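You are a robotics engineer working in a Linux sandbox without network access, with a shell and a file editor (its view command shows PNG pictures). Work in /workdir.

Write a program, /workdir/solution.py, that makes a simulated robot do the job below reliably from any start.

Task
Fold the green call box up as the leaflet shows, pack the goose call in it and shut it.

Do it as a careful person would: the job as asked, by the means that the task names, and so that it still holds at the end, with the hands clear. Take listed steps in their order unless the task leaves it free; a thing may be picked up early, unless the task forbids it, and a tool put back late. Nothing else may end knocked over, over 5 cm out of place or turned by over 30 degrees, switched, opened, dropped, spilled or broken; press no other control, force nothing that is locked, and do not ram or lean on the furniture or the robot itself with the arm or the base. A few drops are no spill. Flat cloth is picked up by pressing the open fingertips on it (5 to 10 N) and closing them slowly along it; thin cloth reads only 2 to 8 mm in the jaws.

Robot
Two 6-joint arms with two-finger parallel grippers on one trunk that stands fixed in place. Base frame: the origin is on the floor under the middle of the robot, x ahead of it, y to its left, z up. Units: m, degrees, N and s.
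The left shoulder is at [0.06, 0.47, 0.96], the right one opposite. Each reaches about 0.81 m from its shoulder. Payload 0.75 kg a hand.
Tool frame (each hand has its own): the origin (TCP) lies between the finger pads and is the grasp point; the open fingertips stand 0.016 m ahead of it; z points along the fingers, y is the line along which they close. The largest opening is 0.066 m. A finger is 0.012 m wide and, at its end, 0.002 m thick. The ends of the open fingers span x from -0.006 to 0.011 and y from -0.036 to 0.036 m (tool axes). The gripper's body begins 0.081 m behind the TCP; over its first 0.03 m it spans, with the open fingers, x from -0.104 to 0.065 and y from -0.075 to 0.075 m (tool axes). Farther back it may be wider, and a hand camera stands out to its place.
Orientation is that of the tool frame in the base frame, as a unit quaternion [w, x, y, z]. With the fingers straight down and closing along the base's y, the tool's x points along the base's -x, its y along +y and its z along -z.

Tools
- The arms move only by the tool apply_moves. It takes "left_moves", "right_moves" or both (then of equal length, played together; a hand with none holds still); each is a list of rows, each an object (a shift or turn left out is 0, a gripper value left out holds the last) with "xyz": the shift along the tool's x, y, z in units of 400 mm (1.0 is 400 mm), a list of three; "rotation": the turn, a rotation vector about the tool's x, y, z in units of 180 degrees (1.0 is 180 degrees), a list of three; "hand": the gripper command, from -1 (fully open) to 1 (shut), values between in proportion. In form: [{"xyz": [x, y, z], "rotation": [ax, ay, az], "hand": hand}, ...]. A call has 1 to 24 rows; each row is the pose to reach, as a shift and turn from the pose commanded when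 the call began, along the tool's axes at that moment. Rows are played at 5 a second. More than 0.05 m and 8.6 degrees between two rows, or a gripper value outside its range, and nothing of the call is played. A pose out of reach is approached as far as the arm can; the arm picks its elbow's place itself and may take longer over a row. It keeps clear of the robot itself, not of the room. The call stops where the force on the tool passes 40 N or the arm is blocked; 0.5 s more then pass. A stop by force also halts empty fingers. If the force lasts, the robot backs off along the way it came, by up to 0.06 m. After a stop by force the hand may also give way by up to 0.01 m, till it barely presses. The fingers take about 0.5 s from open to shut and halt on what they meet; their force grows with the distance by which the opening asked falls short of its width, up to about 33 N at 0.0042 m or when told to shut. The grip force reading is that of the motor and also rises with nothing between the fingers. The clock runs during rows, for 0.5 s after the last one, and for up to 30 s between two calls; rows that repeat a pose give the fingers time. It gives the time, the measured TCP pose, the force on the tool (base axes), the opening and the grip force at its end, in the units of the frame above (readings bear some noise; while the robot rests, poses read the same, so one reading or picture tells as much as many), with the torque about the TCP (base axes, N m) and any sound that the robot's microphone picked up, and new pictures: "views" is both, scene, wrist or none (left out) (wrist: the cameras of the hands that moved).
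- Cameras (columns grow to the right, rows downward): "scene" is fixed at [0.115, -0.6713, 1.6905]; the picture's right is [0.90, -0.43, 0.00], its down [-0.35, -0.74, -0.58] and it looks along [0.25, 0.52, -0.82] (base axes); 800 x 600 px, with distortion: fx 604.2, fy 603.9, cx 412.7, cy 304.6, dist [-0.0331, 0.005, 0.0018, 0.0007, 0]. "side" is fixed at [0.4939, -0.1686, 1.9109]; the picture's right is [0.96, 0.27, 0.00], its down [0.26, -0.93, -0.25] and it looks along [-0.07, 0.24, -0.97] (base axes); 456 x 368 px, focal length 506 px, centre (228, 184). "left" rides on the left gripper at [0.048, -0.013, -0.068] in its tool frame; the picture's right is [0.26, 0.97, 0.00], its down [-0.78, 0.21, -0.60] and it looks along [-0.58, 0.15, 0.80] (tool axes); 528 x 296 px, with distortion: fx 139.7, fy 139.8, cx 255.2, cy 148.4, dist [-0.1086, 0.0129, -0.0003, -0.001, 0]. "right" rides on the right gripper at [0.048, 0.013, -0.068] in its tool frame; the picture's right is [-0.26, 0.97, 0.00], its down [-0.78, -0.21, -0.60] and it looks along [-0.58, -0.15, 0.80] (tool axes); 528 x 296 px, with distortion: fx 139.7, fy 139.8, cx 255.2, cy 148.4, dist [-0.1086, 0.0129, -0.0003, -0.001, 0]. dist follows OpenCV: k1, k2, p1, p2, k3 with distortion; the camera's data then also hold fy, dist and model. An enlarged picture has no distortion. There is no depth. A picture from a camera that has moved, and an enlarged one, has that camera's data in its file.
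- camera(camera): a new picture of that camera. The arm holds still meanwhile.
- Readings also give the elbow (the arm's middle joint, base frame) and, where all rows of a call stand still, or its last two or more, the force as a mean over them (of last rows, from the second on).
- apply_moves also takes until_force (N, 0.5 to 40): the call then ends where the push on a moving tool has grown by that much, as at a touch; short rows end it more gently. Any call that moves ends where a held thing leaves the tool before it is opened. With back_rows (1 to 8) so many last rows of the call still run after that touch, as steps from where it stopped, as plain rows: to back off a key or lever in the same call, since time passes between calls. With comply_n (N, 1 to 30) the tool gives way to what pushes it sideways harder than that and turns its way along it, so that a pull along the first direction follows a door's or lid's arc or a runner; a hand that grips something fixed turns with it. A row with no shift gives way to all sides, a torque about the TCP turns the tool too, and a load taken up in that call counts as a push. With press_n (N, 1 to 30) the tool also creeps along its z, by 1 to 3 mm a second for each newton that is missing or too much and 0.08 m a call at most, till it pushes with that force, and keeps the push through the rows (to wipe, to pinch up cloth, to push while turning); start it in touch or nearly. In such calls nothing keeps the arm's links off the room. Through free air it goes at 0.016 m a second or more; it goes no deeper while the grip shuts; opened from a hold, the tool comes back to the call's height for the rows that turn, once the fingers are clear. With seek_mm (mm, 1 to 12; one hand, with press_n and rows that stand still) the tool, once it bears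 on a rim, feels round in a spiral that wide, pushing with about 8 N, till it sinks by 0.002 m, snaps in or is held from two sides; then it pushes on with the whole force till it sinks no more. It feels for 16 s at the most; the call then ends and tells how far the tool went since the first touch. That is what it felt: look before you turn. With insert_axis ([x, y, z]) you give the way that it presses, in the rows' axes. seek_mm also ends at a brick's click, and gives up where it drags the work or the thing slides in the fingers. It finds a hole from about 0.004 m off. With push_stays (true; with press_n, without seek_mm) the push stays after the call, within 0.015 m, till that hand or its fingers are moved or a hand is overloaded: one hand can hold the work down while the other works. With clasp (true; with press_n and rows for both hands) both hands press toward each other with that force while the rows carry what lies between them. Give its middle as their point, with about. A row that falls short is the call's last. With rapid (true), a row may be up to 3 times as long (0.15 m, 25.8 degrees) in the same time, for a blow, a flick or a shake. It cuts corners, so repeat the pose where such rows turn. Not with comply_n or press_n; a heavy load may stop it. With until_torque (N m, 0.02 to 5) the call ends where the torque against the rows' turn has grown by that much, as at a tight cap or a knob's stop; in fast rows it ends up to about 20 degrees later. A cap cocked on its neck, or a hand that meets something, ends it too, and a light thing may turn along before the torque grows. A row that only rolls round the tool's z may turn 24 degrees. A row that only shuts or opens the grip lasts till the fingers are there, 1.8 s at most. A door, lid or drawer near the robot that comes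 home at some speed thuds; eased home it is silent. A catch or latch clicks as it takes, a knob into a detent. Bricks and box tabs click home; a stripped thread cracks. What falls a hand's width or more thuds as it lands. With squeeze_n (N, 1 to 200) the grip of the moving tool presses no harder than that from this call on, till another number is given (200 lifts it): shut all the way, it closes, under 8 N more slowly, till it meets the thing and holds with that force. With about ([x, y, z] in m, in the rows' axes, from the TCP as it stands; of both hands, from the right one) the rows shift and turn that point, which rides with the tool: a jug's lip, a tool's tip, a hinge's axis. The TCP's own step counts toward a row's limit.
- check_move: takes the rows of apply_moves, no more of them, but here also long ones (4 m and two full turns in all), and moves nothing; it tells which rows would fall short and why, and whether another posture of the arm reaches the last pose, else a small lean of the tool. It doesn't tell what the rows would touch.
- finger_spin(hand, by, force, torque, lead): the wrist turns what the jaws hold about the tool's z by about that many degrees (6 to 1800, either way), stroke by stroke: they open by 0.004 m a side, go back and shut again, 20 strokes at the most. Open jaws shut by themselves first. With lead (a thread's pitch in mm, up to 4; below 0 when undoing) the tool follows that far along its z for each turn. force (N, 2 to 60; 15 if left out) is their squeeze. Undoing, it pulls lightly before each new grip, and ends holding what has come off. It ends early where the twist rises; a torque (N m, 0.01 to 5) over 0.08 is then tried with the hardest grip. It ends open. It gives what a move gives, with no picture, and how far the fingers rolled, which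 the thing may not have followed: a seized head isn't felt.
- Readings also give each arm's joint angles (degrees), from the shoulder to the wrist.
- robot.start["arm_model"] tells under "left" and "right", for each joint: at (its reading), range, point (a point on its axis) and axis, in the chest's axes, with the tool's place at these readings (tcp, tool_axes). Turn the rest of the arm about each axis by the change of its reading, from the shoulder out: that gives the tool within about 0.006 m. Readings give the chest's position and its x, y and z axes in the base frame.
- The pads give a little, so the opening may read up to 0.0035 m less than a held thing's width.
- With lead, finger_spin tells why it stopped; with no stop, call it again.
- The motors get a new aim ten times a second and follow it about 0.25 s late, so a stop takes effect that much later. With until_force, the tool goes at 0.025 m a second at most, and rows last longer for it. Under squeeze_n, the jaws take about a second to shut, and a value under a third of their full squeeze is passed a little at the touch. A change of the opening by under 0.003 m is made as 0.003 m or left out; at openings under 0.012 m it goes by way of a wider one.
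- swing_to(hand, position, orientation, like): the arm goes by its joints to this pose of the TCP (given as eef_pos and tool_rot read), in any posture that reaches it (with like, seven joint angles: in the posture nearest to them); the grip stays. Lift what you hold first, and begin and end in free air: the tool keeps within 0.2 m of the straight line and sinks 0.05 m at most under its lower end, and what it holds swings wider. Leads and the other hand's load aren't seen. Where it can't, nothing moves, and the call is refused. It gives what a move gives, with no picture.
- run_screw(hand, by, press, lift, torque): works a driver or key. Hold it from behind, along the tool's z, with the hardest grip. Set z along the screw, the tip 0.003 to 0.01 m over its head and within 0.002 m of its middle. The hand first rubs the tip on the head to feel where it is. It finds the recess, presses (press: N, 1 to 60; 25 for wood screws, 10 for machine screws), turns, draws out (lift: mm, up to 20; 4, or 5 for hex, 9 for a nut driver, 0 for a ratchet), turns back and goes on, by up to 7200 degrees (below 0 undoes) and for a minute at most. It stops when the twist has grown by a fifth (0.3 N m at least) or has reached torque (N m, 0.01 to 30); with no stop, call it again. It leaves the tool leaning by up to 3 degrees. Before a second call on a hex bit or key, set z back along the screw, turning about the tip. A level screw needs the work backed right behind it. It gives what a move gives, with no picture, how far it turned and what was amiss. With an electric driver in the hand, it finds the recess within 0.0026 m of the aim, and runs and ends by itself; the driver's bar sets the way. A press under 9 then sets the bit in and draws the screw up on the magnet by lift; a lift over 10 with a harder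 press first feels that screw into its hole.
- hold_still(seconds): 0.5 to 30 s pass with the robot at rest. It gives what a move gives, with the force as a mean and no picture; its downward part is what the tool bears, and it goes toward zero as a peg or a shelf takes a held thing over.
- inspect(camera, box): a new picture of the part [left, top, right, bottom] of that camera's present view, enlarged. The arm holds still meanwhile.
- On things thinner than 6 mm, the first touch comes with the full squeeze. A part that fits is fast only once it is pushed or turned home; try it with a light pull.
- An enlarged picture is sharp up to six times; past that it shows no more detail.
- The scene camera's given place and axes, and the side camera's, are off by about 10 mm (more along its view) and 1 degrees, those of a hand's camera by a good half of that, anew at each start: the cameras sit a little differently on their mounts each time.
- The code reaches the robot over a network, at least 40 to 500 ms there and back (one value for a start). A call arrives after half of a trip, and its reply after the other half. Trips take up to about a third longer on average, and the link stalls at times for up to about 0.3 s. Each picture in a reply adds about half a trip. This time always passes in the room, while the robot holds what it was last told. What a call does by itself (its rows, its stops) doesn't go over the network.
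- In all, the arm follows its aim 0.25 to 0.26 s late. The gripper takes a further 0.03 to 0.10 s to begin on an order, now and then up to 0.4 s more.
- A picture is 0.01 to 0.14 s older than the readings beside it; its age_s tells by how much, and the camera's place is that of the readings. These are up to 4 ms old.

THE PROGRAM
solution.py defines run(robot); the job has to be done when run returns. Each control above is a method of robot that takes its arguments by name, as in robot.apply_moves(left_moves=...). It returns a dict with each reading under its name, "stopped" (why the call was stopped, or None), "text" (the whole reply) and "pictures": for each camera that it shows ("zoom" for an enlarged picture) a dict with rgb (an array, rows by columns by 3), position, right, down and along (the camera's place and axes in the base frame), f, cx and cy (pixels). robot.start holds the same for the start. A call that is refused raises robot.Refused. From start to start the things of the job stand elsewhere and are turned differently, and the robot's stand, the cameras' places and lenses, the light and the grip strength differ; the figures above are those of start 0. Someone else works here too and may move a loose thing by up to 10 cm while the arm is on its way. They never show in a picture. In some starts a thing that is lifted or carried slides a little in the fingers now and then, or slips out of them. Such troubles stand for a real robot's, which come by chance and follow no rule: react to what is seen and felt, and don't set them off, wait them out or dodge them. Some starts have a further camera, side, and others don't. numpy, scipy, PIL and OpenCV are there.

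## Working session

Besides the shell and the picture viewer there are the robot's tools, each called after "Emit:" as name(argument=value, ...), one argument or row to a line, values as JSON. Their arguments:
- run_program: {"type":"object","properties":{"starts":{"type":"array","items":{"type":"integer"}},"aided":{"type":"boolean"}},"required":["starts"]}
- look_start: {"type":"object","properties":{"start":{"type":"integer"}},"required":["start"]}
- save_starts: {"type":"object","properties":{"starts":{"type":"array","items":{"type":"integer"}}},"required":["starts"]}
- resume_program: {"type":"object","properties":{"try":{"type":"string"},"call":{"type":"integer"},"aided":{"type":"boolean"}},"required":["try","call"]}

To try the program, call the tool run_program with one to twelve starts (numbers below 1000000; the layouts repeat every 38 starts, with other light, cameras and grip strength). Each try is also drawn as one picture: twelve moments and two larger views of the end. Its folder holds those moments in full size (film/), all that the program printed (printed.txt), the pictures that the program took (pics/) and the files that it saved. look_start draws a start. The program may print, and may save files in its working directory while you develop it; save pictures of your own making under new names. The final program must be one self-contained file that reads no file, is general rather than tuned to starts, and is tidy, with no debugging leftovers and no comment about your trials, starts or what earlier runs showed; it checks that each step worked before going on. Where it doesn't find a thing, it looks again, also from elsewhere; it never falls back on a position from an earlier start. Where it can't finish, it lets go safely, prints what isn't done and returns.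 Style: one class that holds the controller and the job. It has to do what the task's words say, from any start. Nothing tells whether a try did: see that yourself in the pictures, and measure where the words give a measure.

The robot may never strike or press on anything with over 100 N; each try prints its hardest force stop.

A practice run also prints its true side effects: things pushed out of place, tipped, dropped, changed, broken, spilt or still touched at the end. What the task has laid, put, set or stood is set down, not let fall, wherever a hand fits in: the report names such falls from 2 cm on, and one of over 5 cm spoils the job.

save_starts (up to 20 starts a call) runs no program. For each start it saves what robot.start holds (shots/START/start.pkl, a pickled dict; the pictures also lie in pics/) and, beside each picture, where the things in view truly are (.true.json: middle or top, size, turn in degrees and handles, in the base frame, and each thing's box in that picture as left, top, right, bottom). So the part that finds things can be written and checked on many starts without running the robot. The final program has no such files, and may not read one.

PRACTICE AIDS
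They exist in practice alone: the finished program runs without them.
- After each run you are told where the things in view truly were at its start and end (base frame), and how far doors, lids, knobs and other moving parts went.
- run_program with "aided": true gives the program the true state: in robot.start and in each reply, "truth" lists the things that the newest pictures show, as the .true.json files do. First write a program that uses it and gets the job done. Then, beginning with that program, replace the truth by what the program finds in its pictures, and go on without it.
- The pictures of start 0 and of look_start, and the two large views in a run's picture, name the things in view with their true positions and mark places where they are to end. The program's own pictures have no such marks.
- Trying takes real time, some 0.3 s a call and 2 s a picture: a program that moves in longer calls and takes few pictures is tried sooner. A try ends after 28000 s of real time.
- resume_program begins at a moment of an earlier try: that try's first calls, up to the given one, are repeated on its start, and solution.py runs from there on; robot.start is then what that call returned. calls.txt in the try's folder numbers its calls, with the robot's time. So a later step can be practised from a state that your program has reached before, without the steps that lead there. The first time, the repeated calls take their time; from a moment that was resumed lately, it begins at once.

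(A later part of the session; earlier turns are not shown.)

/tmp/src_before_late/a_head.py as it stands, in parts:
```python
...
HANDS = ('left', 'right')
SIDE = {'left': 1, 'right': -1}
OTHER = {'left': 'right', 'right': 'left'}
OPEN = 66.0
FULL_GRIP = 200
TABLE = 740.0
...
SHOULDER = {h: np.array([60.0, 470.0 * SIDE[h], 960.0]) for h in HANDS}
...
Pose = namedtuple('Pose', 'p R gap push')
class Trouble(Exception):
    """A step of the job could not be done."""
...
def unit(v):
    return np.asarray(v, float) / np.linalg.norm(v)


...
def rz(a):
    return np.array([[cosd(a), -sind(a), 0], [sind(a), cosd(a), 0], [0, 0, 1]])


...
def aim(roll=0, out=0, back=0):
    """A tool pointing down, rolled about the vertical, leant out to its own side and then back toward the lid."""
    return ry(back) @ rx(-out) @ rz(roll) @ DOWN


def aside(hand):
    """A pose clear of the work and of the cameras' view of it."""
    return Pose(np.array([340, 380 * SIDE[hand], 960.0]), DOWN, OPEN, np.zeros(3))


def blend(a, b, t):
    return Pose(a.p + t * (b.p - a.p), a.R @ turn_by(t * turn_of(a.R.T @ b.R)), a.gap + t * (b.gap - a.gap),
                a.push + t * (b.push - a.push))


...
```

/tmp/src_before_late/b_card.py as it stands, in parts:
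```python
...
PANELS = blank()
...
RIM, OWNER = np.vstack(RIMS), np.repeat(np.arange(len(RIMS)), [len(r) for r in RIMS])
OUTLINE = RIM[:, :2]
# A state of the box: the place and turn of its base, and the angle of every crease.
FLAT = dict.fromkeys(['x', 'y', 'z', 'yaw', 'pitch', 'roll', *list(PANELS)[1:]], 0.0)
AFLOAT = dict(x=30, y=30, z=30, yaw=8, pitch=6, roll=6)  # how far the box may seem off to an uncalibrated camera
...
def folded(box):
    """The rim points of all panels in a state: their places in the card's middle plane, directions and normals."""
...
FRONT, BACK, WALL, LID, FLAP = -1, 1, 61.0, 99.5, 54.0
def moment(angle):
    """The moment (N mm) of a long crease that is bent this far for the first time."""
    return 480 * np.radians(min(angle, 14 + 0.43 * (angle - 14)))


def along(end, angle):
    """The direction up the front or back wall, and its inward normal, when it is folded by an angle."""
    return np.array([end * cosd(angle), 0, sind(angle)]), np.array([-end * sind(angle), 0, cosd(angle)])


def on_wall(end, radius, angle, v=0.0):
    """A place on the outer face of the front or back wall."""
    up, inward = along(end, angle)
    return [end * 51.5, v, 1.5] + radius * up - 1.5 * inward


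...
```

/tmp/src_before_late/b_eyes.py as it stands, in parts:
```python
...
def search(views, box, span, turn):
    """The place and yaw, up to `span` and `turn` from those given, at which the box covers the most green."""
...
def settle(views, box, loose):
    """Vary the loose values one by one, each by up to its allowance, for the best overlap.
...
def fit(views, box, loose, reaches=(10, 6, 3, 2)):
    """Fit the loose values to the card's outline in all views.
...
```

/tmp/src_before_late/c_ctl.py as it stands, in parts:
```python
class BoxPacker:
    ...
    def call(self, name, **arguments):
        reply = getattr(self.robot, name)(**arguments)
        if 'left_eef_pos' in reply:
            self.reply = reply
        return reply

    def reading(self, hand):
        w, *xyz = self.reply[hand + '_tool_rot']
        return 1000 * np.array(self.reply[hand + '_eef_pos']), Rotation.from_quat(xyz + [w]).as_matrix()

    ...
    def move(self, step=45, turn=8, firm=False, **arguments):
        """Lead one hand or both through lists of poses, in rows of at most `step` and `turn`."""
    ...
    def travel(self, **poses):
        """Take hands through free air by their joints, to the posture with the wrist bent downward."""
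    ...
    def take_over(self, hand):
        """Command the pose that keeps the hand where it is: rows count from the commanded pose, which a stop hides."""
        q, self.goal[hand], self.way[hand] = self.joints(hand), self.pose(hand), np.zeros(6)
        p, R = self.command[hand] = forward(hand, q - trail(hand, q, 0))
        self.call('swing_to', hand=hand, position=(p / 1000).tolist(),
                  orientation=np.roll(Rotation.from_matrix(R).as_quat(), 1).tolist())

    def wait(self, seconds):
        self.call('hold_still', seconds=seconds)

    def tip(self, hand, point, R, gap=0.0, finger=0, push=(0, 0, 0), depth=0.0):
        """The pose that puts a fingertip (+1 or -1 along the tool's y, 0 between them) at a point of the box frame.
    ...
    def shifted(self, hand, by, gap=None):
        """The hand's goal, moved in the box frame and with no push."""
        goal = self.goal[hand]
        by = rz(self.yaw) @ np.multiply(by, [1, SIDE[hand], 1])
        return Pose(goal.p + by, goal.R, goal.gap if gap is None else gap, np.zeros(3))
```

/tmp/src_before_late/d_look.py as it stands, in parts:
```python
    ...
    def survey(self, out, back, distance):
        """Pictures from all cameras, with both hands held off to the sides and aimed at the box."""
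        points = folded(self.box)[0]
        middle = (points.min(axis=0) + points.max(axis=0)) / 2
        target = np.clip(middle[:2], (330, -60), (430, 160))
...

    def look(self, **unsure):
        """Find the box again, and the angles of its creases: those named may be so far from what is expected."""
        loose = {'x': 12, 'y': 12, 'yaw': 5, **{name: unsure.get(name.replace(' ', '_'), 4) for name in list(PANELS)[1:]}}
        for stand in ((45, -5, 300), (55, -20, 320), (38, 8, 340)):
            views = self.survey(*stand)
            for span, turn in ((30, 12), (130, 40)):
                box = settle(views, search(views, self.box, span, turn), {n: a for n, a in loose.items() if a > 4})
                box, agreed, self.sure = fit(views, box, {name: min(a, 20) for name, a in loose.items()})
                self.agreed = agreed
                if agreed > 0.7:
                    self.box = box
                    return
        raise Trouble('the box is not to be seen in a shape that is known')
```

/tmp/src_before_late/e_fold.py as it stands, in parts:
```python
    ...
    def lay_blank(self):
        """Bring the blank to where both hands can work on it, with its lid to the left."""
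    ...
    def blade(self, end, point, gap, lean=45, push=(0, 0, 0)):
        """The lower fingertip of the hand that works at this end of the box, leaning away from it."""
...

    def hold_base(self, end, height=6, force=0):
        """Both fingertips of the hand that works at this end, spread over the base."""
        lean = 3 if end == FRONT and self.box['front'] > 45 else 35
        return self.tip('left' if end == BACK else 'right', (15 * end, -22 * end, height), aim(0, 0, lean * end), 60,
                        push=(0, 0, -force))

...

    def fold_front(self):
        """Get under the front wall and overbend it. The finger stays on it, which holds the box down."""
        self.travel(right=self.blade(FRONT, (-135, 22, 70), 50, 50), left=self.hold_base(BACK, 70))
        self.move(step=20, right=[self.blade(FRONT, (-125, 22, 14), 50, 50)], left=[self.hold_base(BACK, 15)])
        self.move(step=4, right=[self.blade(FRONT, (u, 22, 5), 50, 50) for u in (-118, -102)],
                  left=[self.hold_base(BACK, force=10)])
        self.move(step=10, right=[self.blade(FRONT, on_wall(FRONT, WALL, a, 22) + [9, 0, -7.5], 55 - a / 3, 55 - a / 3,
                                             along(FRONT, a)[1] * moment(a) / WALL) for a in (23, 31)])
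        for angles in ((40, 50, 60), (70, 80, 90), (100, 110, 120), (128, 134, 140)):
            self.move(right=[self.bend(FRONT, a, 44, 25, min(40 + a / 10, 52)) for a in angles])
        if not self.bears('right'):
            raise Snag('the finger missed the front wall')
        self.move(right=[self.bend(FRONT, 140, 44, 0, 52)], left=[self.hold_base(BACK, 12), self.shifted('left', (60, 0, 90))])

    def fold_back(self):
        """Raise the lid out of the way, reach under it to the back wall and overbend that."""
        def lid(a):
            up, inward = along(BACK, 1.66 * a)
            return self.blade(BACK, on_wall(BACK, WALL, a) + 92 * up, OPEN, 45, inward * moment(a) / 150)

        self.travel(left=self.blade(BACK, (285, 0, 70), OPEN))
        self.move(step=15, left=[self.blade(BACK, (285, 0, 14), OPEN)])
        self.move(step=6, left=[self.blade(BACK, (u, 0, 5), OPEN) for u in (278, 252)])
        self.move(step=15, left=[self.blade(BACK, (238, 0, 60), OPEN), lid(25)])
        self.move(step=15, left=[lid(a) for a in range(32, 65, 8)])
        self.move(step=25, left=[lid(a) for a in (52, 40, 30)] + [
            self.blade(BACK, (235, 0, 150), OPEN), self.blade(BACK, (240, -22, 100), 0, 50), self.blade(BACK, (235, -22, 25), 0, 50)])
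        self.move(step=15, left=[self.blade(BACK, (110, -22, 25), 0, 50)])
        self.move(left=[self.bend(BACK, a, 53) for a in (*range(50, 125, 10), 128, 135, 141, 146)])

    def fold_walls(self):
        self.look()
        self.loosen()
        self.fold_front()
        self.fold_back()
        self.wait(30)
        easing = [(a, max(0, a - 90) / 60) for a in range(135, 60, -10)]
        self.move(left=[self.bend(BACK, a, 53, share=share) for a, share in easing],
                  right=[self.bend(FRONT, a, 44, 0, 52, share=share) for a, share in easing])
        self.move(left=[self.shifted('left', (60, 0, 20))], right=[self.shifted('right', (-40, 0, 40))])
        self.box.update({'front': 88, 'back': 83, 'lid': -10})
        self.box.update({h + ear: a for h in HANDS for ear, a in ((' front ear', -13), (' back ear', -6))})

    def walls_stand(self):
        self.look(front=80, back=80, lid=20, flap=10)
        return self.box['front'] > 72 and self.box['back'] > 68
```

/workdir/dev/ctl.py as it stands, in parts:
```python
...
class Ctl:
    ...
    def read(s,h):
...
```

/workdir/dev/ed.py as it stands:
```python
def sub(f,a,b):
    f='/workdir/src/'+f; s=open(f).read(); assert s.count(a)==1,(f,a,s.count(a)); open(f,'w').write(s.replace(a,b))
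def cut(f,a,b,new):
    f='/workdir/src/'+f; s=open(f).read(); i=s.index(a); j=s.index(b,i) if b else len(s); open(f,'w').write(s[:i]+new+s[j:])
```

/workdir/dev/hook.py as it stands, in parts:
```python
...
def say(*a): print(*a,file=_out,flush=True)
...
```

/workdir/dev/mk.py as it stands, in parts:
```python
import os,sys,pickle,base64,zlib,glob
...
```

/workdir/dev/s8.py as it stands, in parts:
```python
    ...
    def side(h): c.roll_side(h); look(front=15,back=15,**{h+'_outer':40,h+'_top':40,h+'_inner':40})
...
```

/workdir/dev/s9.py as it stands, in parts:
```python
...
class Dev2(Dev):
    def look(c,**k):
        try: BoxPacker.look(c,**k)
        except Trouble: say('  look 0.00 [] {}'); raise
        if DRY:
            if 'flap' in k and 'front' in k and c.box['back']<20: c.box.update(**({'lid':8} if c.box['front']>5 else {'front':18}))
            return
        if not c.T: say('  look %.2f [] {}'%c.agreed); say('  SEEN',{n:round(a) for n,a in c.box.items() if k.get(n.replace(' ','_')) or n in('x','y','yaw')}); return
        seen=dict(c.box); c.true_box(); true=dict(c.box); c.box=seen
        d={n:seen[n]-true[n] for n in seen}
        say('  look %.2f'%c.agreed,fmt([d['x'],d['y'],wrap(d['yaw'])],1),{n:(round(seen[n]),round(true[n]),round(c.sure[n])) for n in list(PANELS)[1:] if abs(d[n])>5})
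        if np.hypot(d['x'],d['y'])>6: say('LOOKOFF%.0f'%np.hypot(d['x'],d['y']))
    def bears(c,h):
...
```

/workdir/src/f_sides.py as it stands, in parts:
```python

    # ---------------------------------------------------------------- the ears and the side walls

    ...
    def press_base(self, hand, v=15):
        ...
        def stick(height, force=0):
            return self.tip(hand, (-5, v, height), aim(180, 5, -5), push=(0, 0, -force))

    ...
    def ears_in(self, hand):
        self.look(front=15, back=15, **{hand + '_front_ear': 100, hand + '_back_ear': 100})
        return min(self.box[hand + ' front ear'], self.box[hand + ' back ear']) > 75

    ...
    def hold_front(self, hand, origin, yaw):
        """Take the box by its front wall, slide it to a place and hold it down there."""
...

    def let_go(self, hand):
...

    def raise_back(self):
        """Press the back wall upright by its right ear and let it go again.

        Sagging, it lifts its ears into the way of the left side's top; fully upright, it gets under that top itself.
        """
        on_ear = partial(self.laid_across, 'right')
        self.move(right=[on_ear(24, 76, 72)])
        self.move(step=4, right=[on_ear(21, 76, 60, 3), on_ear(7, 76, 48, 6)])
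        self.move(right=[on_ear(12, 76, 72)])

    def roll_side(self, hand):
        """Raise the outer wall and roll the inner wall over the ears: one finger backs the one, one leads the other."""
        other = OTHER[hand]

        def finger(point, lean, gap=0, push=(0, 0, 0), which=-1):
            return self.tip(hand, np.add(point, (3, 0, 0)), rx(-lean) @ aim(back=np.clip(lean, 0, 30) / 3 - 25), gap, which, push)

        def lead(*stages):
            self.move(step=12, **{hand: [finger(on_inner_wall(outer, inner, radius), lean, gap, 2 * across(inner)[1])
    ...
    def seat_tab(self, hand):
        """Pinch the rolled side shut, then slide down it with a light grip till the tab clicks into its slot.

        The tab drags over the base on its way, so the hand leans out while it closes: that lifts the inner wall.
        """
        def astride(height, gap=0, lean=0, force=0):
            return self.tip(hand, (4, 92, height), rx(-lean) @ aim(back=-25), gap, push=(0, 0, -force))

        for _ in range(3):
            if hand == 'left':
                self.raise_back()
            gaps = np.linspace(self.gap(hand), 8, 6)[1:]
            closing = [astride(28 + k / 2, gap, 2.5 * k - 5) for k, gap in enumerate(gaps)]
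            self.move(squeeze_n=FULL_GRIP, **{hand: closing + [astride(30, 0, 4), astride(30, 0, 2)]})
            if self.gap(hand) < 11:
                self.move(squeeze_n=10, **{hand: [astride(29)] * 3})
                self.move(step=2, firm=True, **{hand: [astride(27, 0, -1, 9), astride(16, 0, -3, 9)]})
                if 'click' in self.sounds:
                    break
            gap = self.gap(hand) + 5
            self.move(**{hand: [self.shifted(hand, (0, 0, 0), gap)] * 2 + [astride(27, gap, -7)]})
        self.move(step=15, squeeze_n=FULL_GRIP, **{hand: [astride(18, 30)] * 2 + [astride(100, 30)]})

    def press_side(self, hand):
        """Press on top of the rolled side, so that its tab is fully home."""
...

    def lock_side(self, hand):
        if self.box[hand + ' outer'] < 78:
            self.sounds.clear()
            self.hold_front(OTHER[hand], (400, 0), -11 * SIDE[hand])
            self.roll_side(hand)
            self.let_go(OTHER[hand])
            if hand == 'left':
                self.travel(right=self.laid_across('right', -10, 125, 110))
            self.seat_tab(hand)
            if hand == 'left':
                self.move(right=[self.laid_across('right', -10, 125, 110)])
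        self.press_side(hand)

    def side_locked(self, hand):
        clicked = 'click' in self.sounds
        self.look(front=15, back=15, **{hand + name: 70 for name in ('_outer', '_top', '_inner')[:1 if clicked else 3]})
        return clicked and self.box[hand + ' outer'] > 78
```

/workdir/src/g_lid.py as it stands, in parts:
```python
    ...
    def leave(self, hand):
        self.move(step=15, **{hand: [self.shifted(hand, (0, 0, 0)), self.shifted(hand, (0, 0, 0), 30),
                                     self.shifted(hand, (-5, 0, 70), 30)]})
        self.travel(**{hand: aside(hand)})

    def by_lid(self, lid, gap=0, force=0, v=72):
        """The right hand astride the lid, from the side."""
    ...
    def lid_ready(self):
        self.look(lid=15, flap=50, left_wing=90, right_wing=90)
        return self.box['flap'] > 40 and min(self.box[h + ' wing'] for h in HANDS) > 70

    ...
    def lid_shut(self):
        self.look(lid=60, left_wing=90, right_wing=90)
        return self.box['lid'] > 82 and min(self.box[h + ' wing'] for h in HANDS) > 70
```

```bash
cd /workdir && python3 - <<'E'
exec(open('dev/ed.py').read())
cut('e_fold.py','    def hold_base(self','    def fold_front(self','''    def hold_base(self, end, height=6, force=0, u=15):
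        """Both fingertips of the hand that works at this end, spread over the base."""
        return self.tip('left' if end == BACK else 'right', (u * end, -22 * end, height), aim(0, 0, 35 * end), 60,
                        push=(0, 0, -force))

    def under_lid(self, angle, gap):
        """The left fingertip under the lid, which it has raised so far that the back wall stands at an angle."""
        up, inward = along(BACK, 1.66 * angle)
        return self.blade(BACK, on_wall(BACK, WALL, angle) + 92 * up, gap, 45, inward * moment(angle) / 150)

    def pry_front(self, clear, low):
        """Raise the edge of the flat front wall by friction alone, until its crease takes a set.

        The fingertip is too blunt to slide under, and it jams on the table. So it is set down `clear` of the edge,
        and the soft waist joint swings it against the edge while it is slowly eased off the table.
        """
        def raised(angle):
            up, normal = along(FRONT, angle)
            return self.blade(FRONT, on_wall(FRONT, WALL - 0.5, angle, 32) + 0.4 * normal - [0, 0, low], 36, 15,
                              min(20 * angle, 290 + 2.4 * angle) / WALL * normal - 20 * up)

        def swung(short, up, push=0, down=0):
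            R = rz(-np.degrees(short / inward))
            return Pose(SHOULDER['right'] + R @ reach + [0, 0, up], R @ raised(0).R, 36,
                        push * unit(lever * inward) - [0, 0, down])

        reach = raised(0).p - SHOULDER['right']
        lever = np.cross([0, 0, 1], reach)
        inward = lever @ rz(self.yaw)[:, 0]
        self.travel(right=swung(15, 60), left=self.hold_base(BACK, 60))
        self.move(step=20, right=[swung(clear, 7 + low)], left=[self.hold_base(BACK, 15)])
        self.move(step=2, right=[swung(clear, 0, 0, 3)], left=[self.hold_base(BACK, force=14)])
        first, *rest = map(raised, (2.8, 3.8, 5.2, 6.6, *np.linspace(8.5, 38, 16)))
        route = [blend(swung(clear, 0, 2, 3), swung(0, 0, 3, 3), t) for t in (0.3, 0.6)]
        self.move(step=12, right=route + [blend(swung(0, 0, 3, 3), first, t) for t in np.linspace(0, 1, 20)])
        self.move(step=12, firm=True, right=rest)
        self.move(step=12, right=[raised(19)._replace(push=np.zeros(3)), swung(22, 20)])
        self.move(right=[swung(30, 90)], left=[self.hold_base(BACK, 12), self.hold_base(BACK, 90)])

    def lift_lid(self):
        """Press the sprung front wall flat, which tips the far end up, and give the back wall a set from below."""
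        def stick(u, w):
            return self.blade(BACK, (u, 0, w), 0, 40)

        self.travel(right=self.hold_base(FRONT, 60, u=92), left=stick(300, 60))
        self.move(step=10, right=[self.hold_base(FRONT, 6, 6, 92)], left=[stick(295, 12)])
        self.move(step=15, left=[stick(235, 12)])
        self.move(step=15, right=[self.hold_base(FRONT, 55, u=92), self.hold_base(FRONT, 50), self.hold_base(FRONT, 15)])
        self.move(step=4, right=[self.hold_base(FRONT, force=12)])
        self.move(step=15, left=[stick(215, 55), *(self.under_lid(a, 0) for a in (22, 28, 28)), stick(235, 45), stick(300, 25)])
        self.move(left=[stick(300, 90)], right=[self.hold_base(FRONT, 12), self.hold_base(FRONT, 90)])

    def height(self, panel):
        return folded(self.box)[0][OWNER == list(PANELS).index(panel), 2].max() - TABLE

    def loosen(self):
        """Give the front wall and the lid enough of a set for a finger to get under them."""
        for count, clear in enumerate((5, 7, 4, 9) * 4):
            self.lay_blank()
            if self.height('front') < 17:
                self.pry_front(clear, count / 3)
            elif self.height('flap') < 14:
                self.lift_lid()
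            else:
                return
            self.look(front=25, back=12, lid=12, flap=6)
        raise Trouble('no fingertip gets under the blank')

    def bend(self, end, angle, radius, gap=0, lean=50, share=1.0):
        """A fingertip on the front or back wall, with a share of the force that first bends it so far."""
        return self.blade(end, on_wall(end, radius, angle, -22 * end), gap, lean,
                          along(end, angle)[1] * share * moment(angle) / radius)

''')
cut('e_fold.py','    def fold_back(self','    # ---------------------------------------------------------------- the ears','''    def fold_back(self):
        """Raise the lid out of the way, reach under it to the back wall and bend that in."""
        def finger(u, w, gap=OPEN):
            return self.blade(BACK, (u, 0, w), gap) if gap else self.blade(BACK, (u, -22, w), 0, 50)

        self.travel(left=finger(285, 70))
        self.move(step=15, left=[finger(285, 14)])
        self.move(step=6, left=[finger(278, 5), finger(252, 5)])
        self.move(step=15, left=[finger(238, 60), *(self.under_lid(a, OPEN) for a in (25, 32, 40, 48, 56, 64))])
        self.move(step=25, left=[*(self.under_lid(a, OPEN) for a in (52, 40, 30)),
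                                 finger(235, 150), finger(240, 100, 0), finger(235, 25, 0)])
        self.move(step=15, left=[finger(110, 25, 0)])
        self.move(left=[self.bend(BACK, a, 53) for a in (*range(50, 125, 10), 128, 135)])

    def set_walls(self):
        """Let the front wall rise, overbend the back wall in its turn and let that rise too: both then stand square."""
        def front(angle, radius):
            return self.bend(FRONT, angle, radius, 0, 52, max(0, angle - 90) / 60)

        def back(angle, share=1.0):
            return self.bend(BACK, angle, 53)._replace(push=share * moment(angle) / 53 * rz(self.yaw) @ [-0.25, 0, -1])

        self.wait(15)
        self.move(right=[front(*stage) for stage in ((132, 44), (122, 42), (110, 38), (98, 34), (86, 30))],
                  left=[blend(self.goal['left'], back(136), t) for t in np.linspace(0.2, 1, 5)])
        self.move(left=[back(a) for a in (140, 144, 148)])
        self.wait(25)
        self.move(left=[back(a, max(0, a - 90) / 60) for a in range(145, 60, -10)])
        self.move(left=[self.shifted('left', (60, 0, 20))], right=[self.shifted('right', (-50, 0, 30))])
        self.box.update({'front': 88, 'back': 88, 'lid': -6, **dict.fromkeys(EARS, -16)})

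    def fold_walls(self):
        self.look()
        self.loosen()
        self.fold_front()
        self.fold_back()
        self.set_walls()

    def walls_stand(self):
        self.look(front=80, back=80, lid=20, flap=10, **dict.fromkeys(EARS, 20))
        return self.box['front'] > 72 and self.box['back'] > 68

''')
sub('b_card.py','''OUTLINE = RIM[:, :2]
''','''OUTLINE = RIM[:, :2]
EARS = [name for name in PANELS if name.endswith('ear')]
''')
cut('d_look.py','    def look(self',None,'''    def look(self, **unsure):
        """Find the box again, and the angles of its creases: those named may be so far from what is expected."""
        loose = {'x': 12, 'y': 12, 'yaw': 5, **dict.fromkeys(list(PANELS)[1:], 4), **unsure}
        fits = []
        for stand in ((45, -5, 300), (55, -20, 320), (38, 8, 340)):
            views = self.survey(*stand)
            for span, turn in ((30, 12), (130, 40)):
                box = settle(views, search(views, self.box, span, turn), {n: a for n, a in loose.items() if a > 4})
                fits.append(fit(views, box, {name: min(a, 20) for name, a in loose.items()}))
                box, self.agreed, self.sure = max(fits, key=lambda found: found[1])
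                if self.agreed > (0.7 if len(fits) < 6 else 0.55):
                    self.box = box
                    return
        raise Trouble('the box is not to be seen in a shape that is known')
''')
sub('e_fold.py',"hand + '_front_ear': 100, hand + '_back_ear': 100","hand + ' front ear': 100, hand + ' back ear': 100")
sub('g_lid.py',"self.look(lid=15, flap=50, left_wing=90, right_wing=90)","self.look(lid=15, flap=50, **dict.fromkeys(WINGS, 90))")
sub('g_lid.py',"self.look(lid=60, left_wing=90, right_wing=90)","self.look(lid=60, **dict.fromkeys(WINGS, 90))")
sub('g_lid.py',"return self.box['flap'] > 40 and min(self.box[h + ' wing'] for h in HANDS) > 70","return self.box['flap'] > 40 and min(map(self.box.get, WINGS)) > 70")
sub('g_lid.py',"return self.box['lid'] > 82 and min(self.box[h + ' wing'] for h in HANDS) > 70","return self.box['lid'] > 82 and min(map(self.box.get, WINGS)) > 70")
sub('b_card.py',"EARS = [name for name in PANELS if name.endswith('ear')]","EARS, WINGS = ([name for name in PANELS if name.endswith(kind)] for kind in ('ear', 'wing'))")
sub('f_sides.py',"for name in ('_outer', '_top', '_inner')","for name in (' outer', ' top', ' inner')")
cut('f_sides.py','    def raise_back(self):','    def roll_side(','''    def raise_back(self):
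        """Press the back wall upright by its right ear: where it sags, its left ear stands in the way of the side."""
        on_ear = partial(self.laid_across, 'right')
        self.travel(right=on_ear(-10, 125, 110), left=aside('left'))
        self.move(right=[on_ear(24, 76, 72)])
        self.move(step=4, right=[on_ear(21, 76, 60, 3), on_ear(7, 76, 48, 6)])
        self.move(right=[on_ear(10, 76, 70), on_ear(-10, 125, 110)])

''')
sub('f_sides.py','''            if hand == 'left':
                self.raise_back()
            gaps''','''            gaps''')
sub('f_sides.py','''        self.move(step=15, squeeze_n=FULL_GRIP, **{hand: [astride(18, 30)] * 2 + [astride(100, 30)]})''',
'''        gap = 30 if 'click' in self.sounds else OPEN
        self.move(step=15, squeeze_n=FULL_GRIP, **{hand: [astride(22, gap)] * 2 + [astride(120, gap)]})''')
cut('f_sides.py','    def lock_side(self, hand):','    def side_locked(','''    def lock_side(self, hand):
        if self.box[hand + ' outer'] < 78:
            self.sounds.clear()
            if hand == 'left':
                self.raise_back()
            self.hold_front(OTHER[hand], (400, 0), -11 * SIDE[hand])
            self.roll_side(hand)
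            self.seat_tab(hand)
            self.let_go(OTHER[hand])
            if 'click' not in self.sounds:
                return
        self.press_side(hand)

''')
sub('c_ctl.py','''        self.call('swing_to', hand=hand, position=(p / 1000).tolist(),
                  orientation=np.roll(Rotation.from_matrix(R).as_quat(), 1).tolist())
''','''        try:
            self.call('swing_to', hand=hand, position=(p / 1000).tolist(),
                      orientation=np.roll(Rotation.from_matrix(R).as_quat(), 1).tolist())
        except self.robot.Refused:  # too near the other hand for a swing
            self.command[hand] = self.reading(hand)
''')
sub('h_job.py','''                self.travel(**{hand: aside(hand)})
''','''                self.travel(**{hand: aside(hand)})
                self.take_over(hand)
''')
s=open('dev/s9.py').read()
s=s.replace("k.get(n.replace(' ','_'))","k.get(n)").replace("        if np.hypot(d['x'],d['y'])>6: say('LOOKOFF%.0f'%np.hypot(d['x'],d['y']))","        if np.hypot(d['x'],d['y'])>9: say('LOOKOFF%.0f'%np.hypot(d['x'],d['y']))").replace("{'lid':8} if c.box['front']>5 else {'front':18}","{'back':8} if c.box['front']>5 else {'front':25}")
open('dev/s9.py','w').write(s)
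E
grep -n "self.bend(" src/*.py | cut -c1-170; F=3 python3 dev/mk.py s9.py && python3 dev/dry.py 1 | cut -c1-200
```

```text
src/e_fold.py:149:            self.move(right=[self.bend(FRONT, a, 44, 25, min(40 + a / 10, 52)) for a in angles])
src/e_fold.py:152:        self.move(right=[self.bend(FRONT, 140, 44, 0, 52)], left=[self.hold_base(BACK, 12), self.shifted('left', (60, 0, 90))])
src/e_fold.py:168:        self.move(left=[self.bend(BACK, a, 53) for a in (*range(50, 125, 10), 128, 135, 141, 146)])
src/e_fold.py:177:        self.move(left=[self.bend(BACK, a, 53, share=share) for a, share in easing],
src/e_fold.py:178:                  right=[self.bend(FRONT, a, 44, 0, 52, share=share) for a, share in easing])
== cal call 22 t=47
== parked call 29 t=64
== loose call 56 t=132
  #64 ['fold_front:918'] {'right table': 3}
== walls call 77 t=204
== faced call 82 t=218
== earsL call 102 t=278
== earsR call 122 t=339
  #131 ['lead:1047'] {'left jump': -21}
== sideL call 147 t=389
  #156 ['lead:1047'] {'right jump': -21}
== sideR call 167 t=432
  #186 ['turn:1267'] {'left deck': 7}
== wings call 200 t=513
== packed call 209 t=536
  #211 ['shut_lid:1330'] {'right table': -4}
== shut call 229 t=594
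The box is folded, packed and shut.
time 594 calls 229Traceback (most recent call last):
  File "<stdin>", line 76, in <module>
  File "<string>", line 4, in cut
ValueError: substring not found
```

```bash
cd /workdir && tail -5 src/e_fold.py && head -4 src/f_sides.py && python3 - <<'E'
exec(open('dev/ed.py').read())
cut('e_fold.py','    def fold_back(self',None,'''    def fold_back(self):
        """Raise the lid out of the way, reach under it to the back wall and bend that in."""
        def finger(u, w, gap=OPEN):
            return self.blade(BACK, (u, 0, w), gap) if gap else self.blade(BACK, (u, -22, w), 0, 50)

        self.travel(left=finger(285, 70))
        self.move(step=15, left=[finger(285, 14)])
        self.move(step=6, left=[finger(278, 5), finger(252, 5)])
        self.move(step=15, left=[finger(238, 60), *(self.under_lid(a, OPEN) for a in (25, 32, 40, 48, 56, 64))])
        self.move(step=25, left=[*(self.under_lid(a, OPEN) for a in (52, 40, 30)),
                                 finger(235, 150), finger(240, 100, 0), finger(235, 25, 0)])
        self.move(step=15, left=[finger(110, 25, 0)])
        self.move(left=[self.bend(BACK, a, 53) for a in (*range(50, 125, 10), 128, 135)])

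    def set_walls(self):
        """Let the front wall rise, overbend the back wall in its turn and let that rise too: both then stand square."""
        def front(angle, radius):
            return self.bend(FRONT, angle, radius, 0, 52, max(0, angle - 90) / 60)

        def back(angle, share=1.0):
            return self.bend(BACK, angle, 53)._replace(push=share * moment(angle) / 53 * rz(self.yaw) @ [-0.25, 0, -1])

        self.wait(15)
        self.move(right=[front(*stage) for stage in ((132, 44), (122, 42), (110, 38), (98, 34), (86, 30))],
                  left=[blend(self.goal['left'], back(136), t) for t in np.linspace(0.2, 1, 5)])
        self.move(left=[back(a) for a in (140, 144, 148)])
        self.wait(25)
        self.move(left=[back(a, max(0, a - 90) / 60) for a in range(145, 60, -10)])
        self.move(left=[self.shifted('left', (60, 0, 20))], right=[self.shifted('right', (-50, 0, 30))])
        self.box.update({'front': 88, 'back': 88, 'lid': -6, **dict.fromkeys(EARS, -16)})

    def fold_walls(self):
        self.look()
        self.loosen()
        self.fold_front()
        self.fold_back()
        self.set_walls()

    def walls_stand(self):
        self.look(front=80, back=80, lid=20, flap=10, **dict.fromkeys(EARS, 20))
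        return self.box['front'] > 72 and self.box['back'] > 68
''')
sub('b_card.py','''OUTLINE = RIM[:, :2]
''','''OUTLINE = RIM[:, :2]
EARS, WINGS = ([name for name in PANELS if name.endswith(kind)] for kind in ('ear', 'wing'))
''')
cut('d_look.py','    def look(self',None,'''    def look(self, **unsure):
        """Find the box again, and the angles of its creases: those named may be so far from what is expected."""
        loose = {'x': 12, 'y': 12, 'yaw': 5, **dict.fromkeys(list(PANELS)[1:], 4), **unsure}
        fits = []
        for stand in ((45, -5, 300), (55, -20, 320), (38, 8, 340)):
            views = self.survey(*stand)
            for span, turn in ((30, 12), (130, 40)):
                box = settle(views, search(views, self.box, span, turn), {n: a for n, a in loose.items() if a > 4})
                fits.append(fit(views, box, {name: min(a, 20) for name, a in loose.items()}))
                box, self.agreed, self.sure = max(fits, key=lambda found: found[1])
                if self.agreed > (0.7 if len(fits) < 6 else 0.55):
                    self.box = box
                    return
        raise Trouble('the box is not to be seen in a shape that is known')
''')
sub('f_sides.py',"hand + '_front_ear': 100, hand + '_back_ear': 100","hand + ' front ear': 100, hand + ' back ear': 100")
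sub('g_lid.py',"self.look(lid=15, flap=50, left_wing=90, right_wing=90)","self.look(lid=15, flap=50, **dict.fromkeys(WINGS, 90))")
sub('g_lid.py',"self.look(lid=60, left_wing=90, right_wing=90)","self.look(lid=60, **dict.fromkeys(WINGS, 90))")
sub('g_lid.py',"return self.box['flap'] > 40 and min(self.box[h + ' wing'] for h in HANDS) > 70","return self.box['flap'] > 40 and min(map(self.box.get, WINGS)) > 70")
sub('g_lid.py',"return self.box['lid'] > 82 and min(self.box[h + ' wing'] for h in HANDS) > 70","return self.box['lid'] > 82 and min(map(self.box.get, WINGS)) > 70")
sub('f_sides.py',"for name in ('_outer', '_top', '_inner')","for name in (' outer', ' top', ' inner')")
cut('f_sides.py','    def raise_back(self):','    def roll_side(','''    def raise_back(self):
        """Press the back wall upright by its right ear: where it sags, its left ear stands in the way of the side."""
        on_ear = partial(self.laid_across, 'right')
        self.travel(right=on_ear(-10, 125, 110), left=aside('left'))
        self.move(right=[on_ear(24, 76, 72)])
        self.move(step=4, right=[on_ear(21, 76, 60, 3), on_ear(7, 76, 48, 6)])
        self.move(right=[on_ear(10, 76, 70), on_ear(-10, 125, 110)])

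''')
sub('f_sides.py','''            if hand == 'left':
                self.raise_back()
            gaps''','''            gaps''')
sub('f_sides.py','''        self.move(step=15, squeeze_n=FULL_GRIP, **{hand: [astride(18, 30)] * 2 + [astride(100, 30)]})''',
'''        gap = 30 if 'click' in self.sounds else OPEN
        self.move(step=15, squeeze_n=FULL_GRIP, **{hand: [astride(22, gap)] * 2 + [astride(120, gap)]})''')
cut('f_sides.py','    def lock_side(self, hand):','    def side_locked(','''    def lock_side(self, hand):
        if self.box[hand + ' outer'] < 78:
            self.sounds.clear()
            if hand == 'left':
                self.raise_back()
            self.hold_front(OTHER[hand], (400, 0), -11 * SIDE[hand])
            self.roll_side(hand)
            self.seat_tab(hand)
            self.let_go(OTHER[hand])
            if 'click' not in self.sounds:
                return
        self.press_side(hand)

''')
sub('c_ctl.py','''        self.call('swing_to', hand=hand, position=(p / 1000).tolist(),
                  orientation=np.roll(Rotation.from_matrix(R).as_quat(), 1).tolist())
''','''        try:
            self.call('swing_to', hand=hand, position=(p / 1000).tolist(),
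                      orientation=np.roll(Rotation.from_matrix(R).as_quat(), 1).tolist())
        except self.robot.Refused:  # too near the other hand for a swing
            self.command[hand] = self.reading(hand)
''')
sub('h_job.py','''                self.travel(**{hand: aside(hand)})
''','''                self.travel(**{hand: aside(hand)})
                self.take_over(hand)
''')
s=open('dev/s9.py').read()
s=s.replace("k.get(n.replace(' ','_'))","k.get(n)").replace(">6: say('LOOKOFF",">9: say('LOOKOFF").replace("{'lid':8} if c.box['front']>5 else {'front':18}","{'back':8} if c.box['front']>5 else {'front':25}")
open('dev/s9.py','w').write(s)
E
grep -n "look(" src/*.py | cut -c1-170; F=3 python3 dev/mk.py s9.py && python3 dev/dry.py 1 | cut -c1-200
```

```text
        self.box.update({h + ear: a for h in HANDS for ear, a in ((' front ear', -13), (' back ear', -6))})

    def walls_stand(self):
        self.look(front=80, back=80, lid=20, flap=10)
        return self.box['front'] > 72 and self.box['back'] > 68

    # ---------------------------------------------------------------- the ears and the side walls

    def pinch(self, height, gap, v=30):
src/d_look.py:68:    def look(self, **unsure):
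src/e_fold.py:58:            self.look()
src/e_fold.py:132:            self.look(front=25, back=12, lid=12, flap=6)
src/e_fold.py:186:        self.look()
src/e_fold.py:193:        self.look(front=80, back=80, lid=20, flap=10, **dict.fromkeys(EARS, 20))
src/f_sides.py:20:        self.look()
src/f_sides.py:56:        self.look(front=15, back=15, **{hand + ' front ear': 100, hand + ' back ear': 100})
src/f_sides.py:163:        self.look(front=15, back=15, **{hand + name: 70 for name in (' outer', ' top', ' inner')[:1 if clicked else 3]})
src/g_lid.py:191:        self.look(lid=15, flap=50, **dict.fromkeys(WINGS, 90))
src/g_lid.py:224:        self.look(lid=60, **dict.fromkeys(WINGS, 90))
== cal call 22 t=47
== parked call 29 t=64
== loose call 56 t=132
  #64 ['fold_front:923'] {'right table': 3}
== walls call 79 t=216
== faced call 84 t=230
  #85 ['press_base:993'] {'right box': 5}
== earsL call 104 t=290
== earsR call 124 t=351
  #137 ['lead:1059'] {'left jump': -21}
== sideL call 148 t=401
  #157 ['lead:1059'] {'right jump': -21}
== sideR call 168 t=444
  #184 ['bend_flap:1282'] {'left box': 16}
  #187 ['turn:1278'] {'left deck': 7}
== wings call 201 t=525
== packed call 210 t=548
  #212 ['shut_lid:1341'] {'right table': -4}
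== shut call 230 t=606
The box is folded, packed and shut.
time 606 calls 230
```

```bash
cd /workdir && python3 - <<'E'
exec(open('dev/ed.py').read())
sub('f_sides.py',"(-5, v, height), aim(180, 5, -5)","(-8, v, height), aim(180, 5, -9)")
E
F=3 python3 dev/mk.py s9.py && python3 dev/dry.py 1 | cut -c1-200 | grep -v "^=="
```

```text
  #64 ['fold_front:923'] {'right table': 3}
  #85 ['press_base:993'] {'right box': 9}
  #137 ['lead:1059'] {'left jump': -21}
  #157 ['lead:1059'] {'right jump': -21}
  #184 ['bend_flap:1282'] {'left box': 16}
  #187 ['turn:1278'] {'left deck': 7}
  #212 ['shut_lid:1341'] {'right table': -4}
The box is folded, packed and shut.
time 606 calls 230
```

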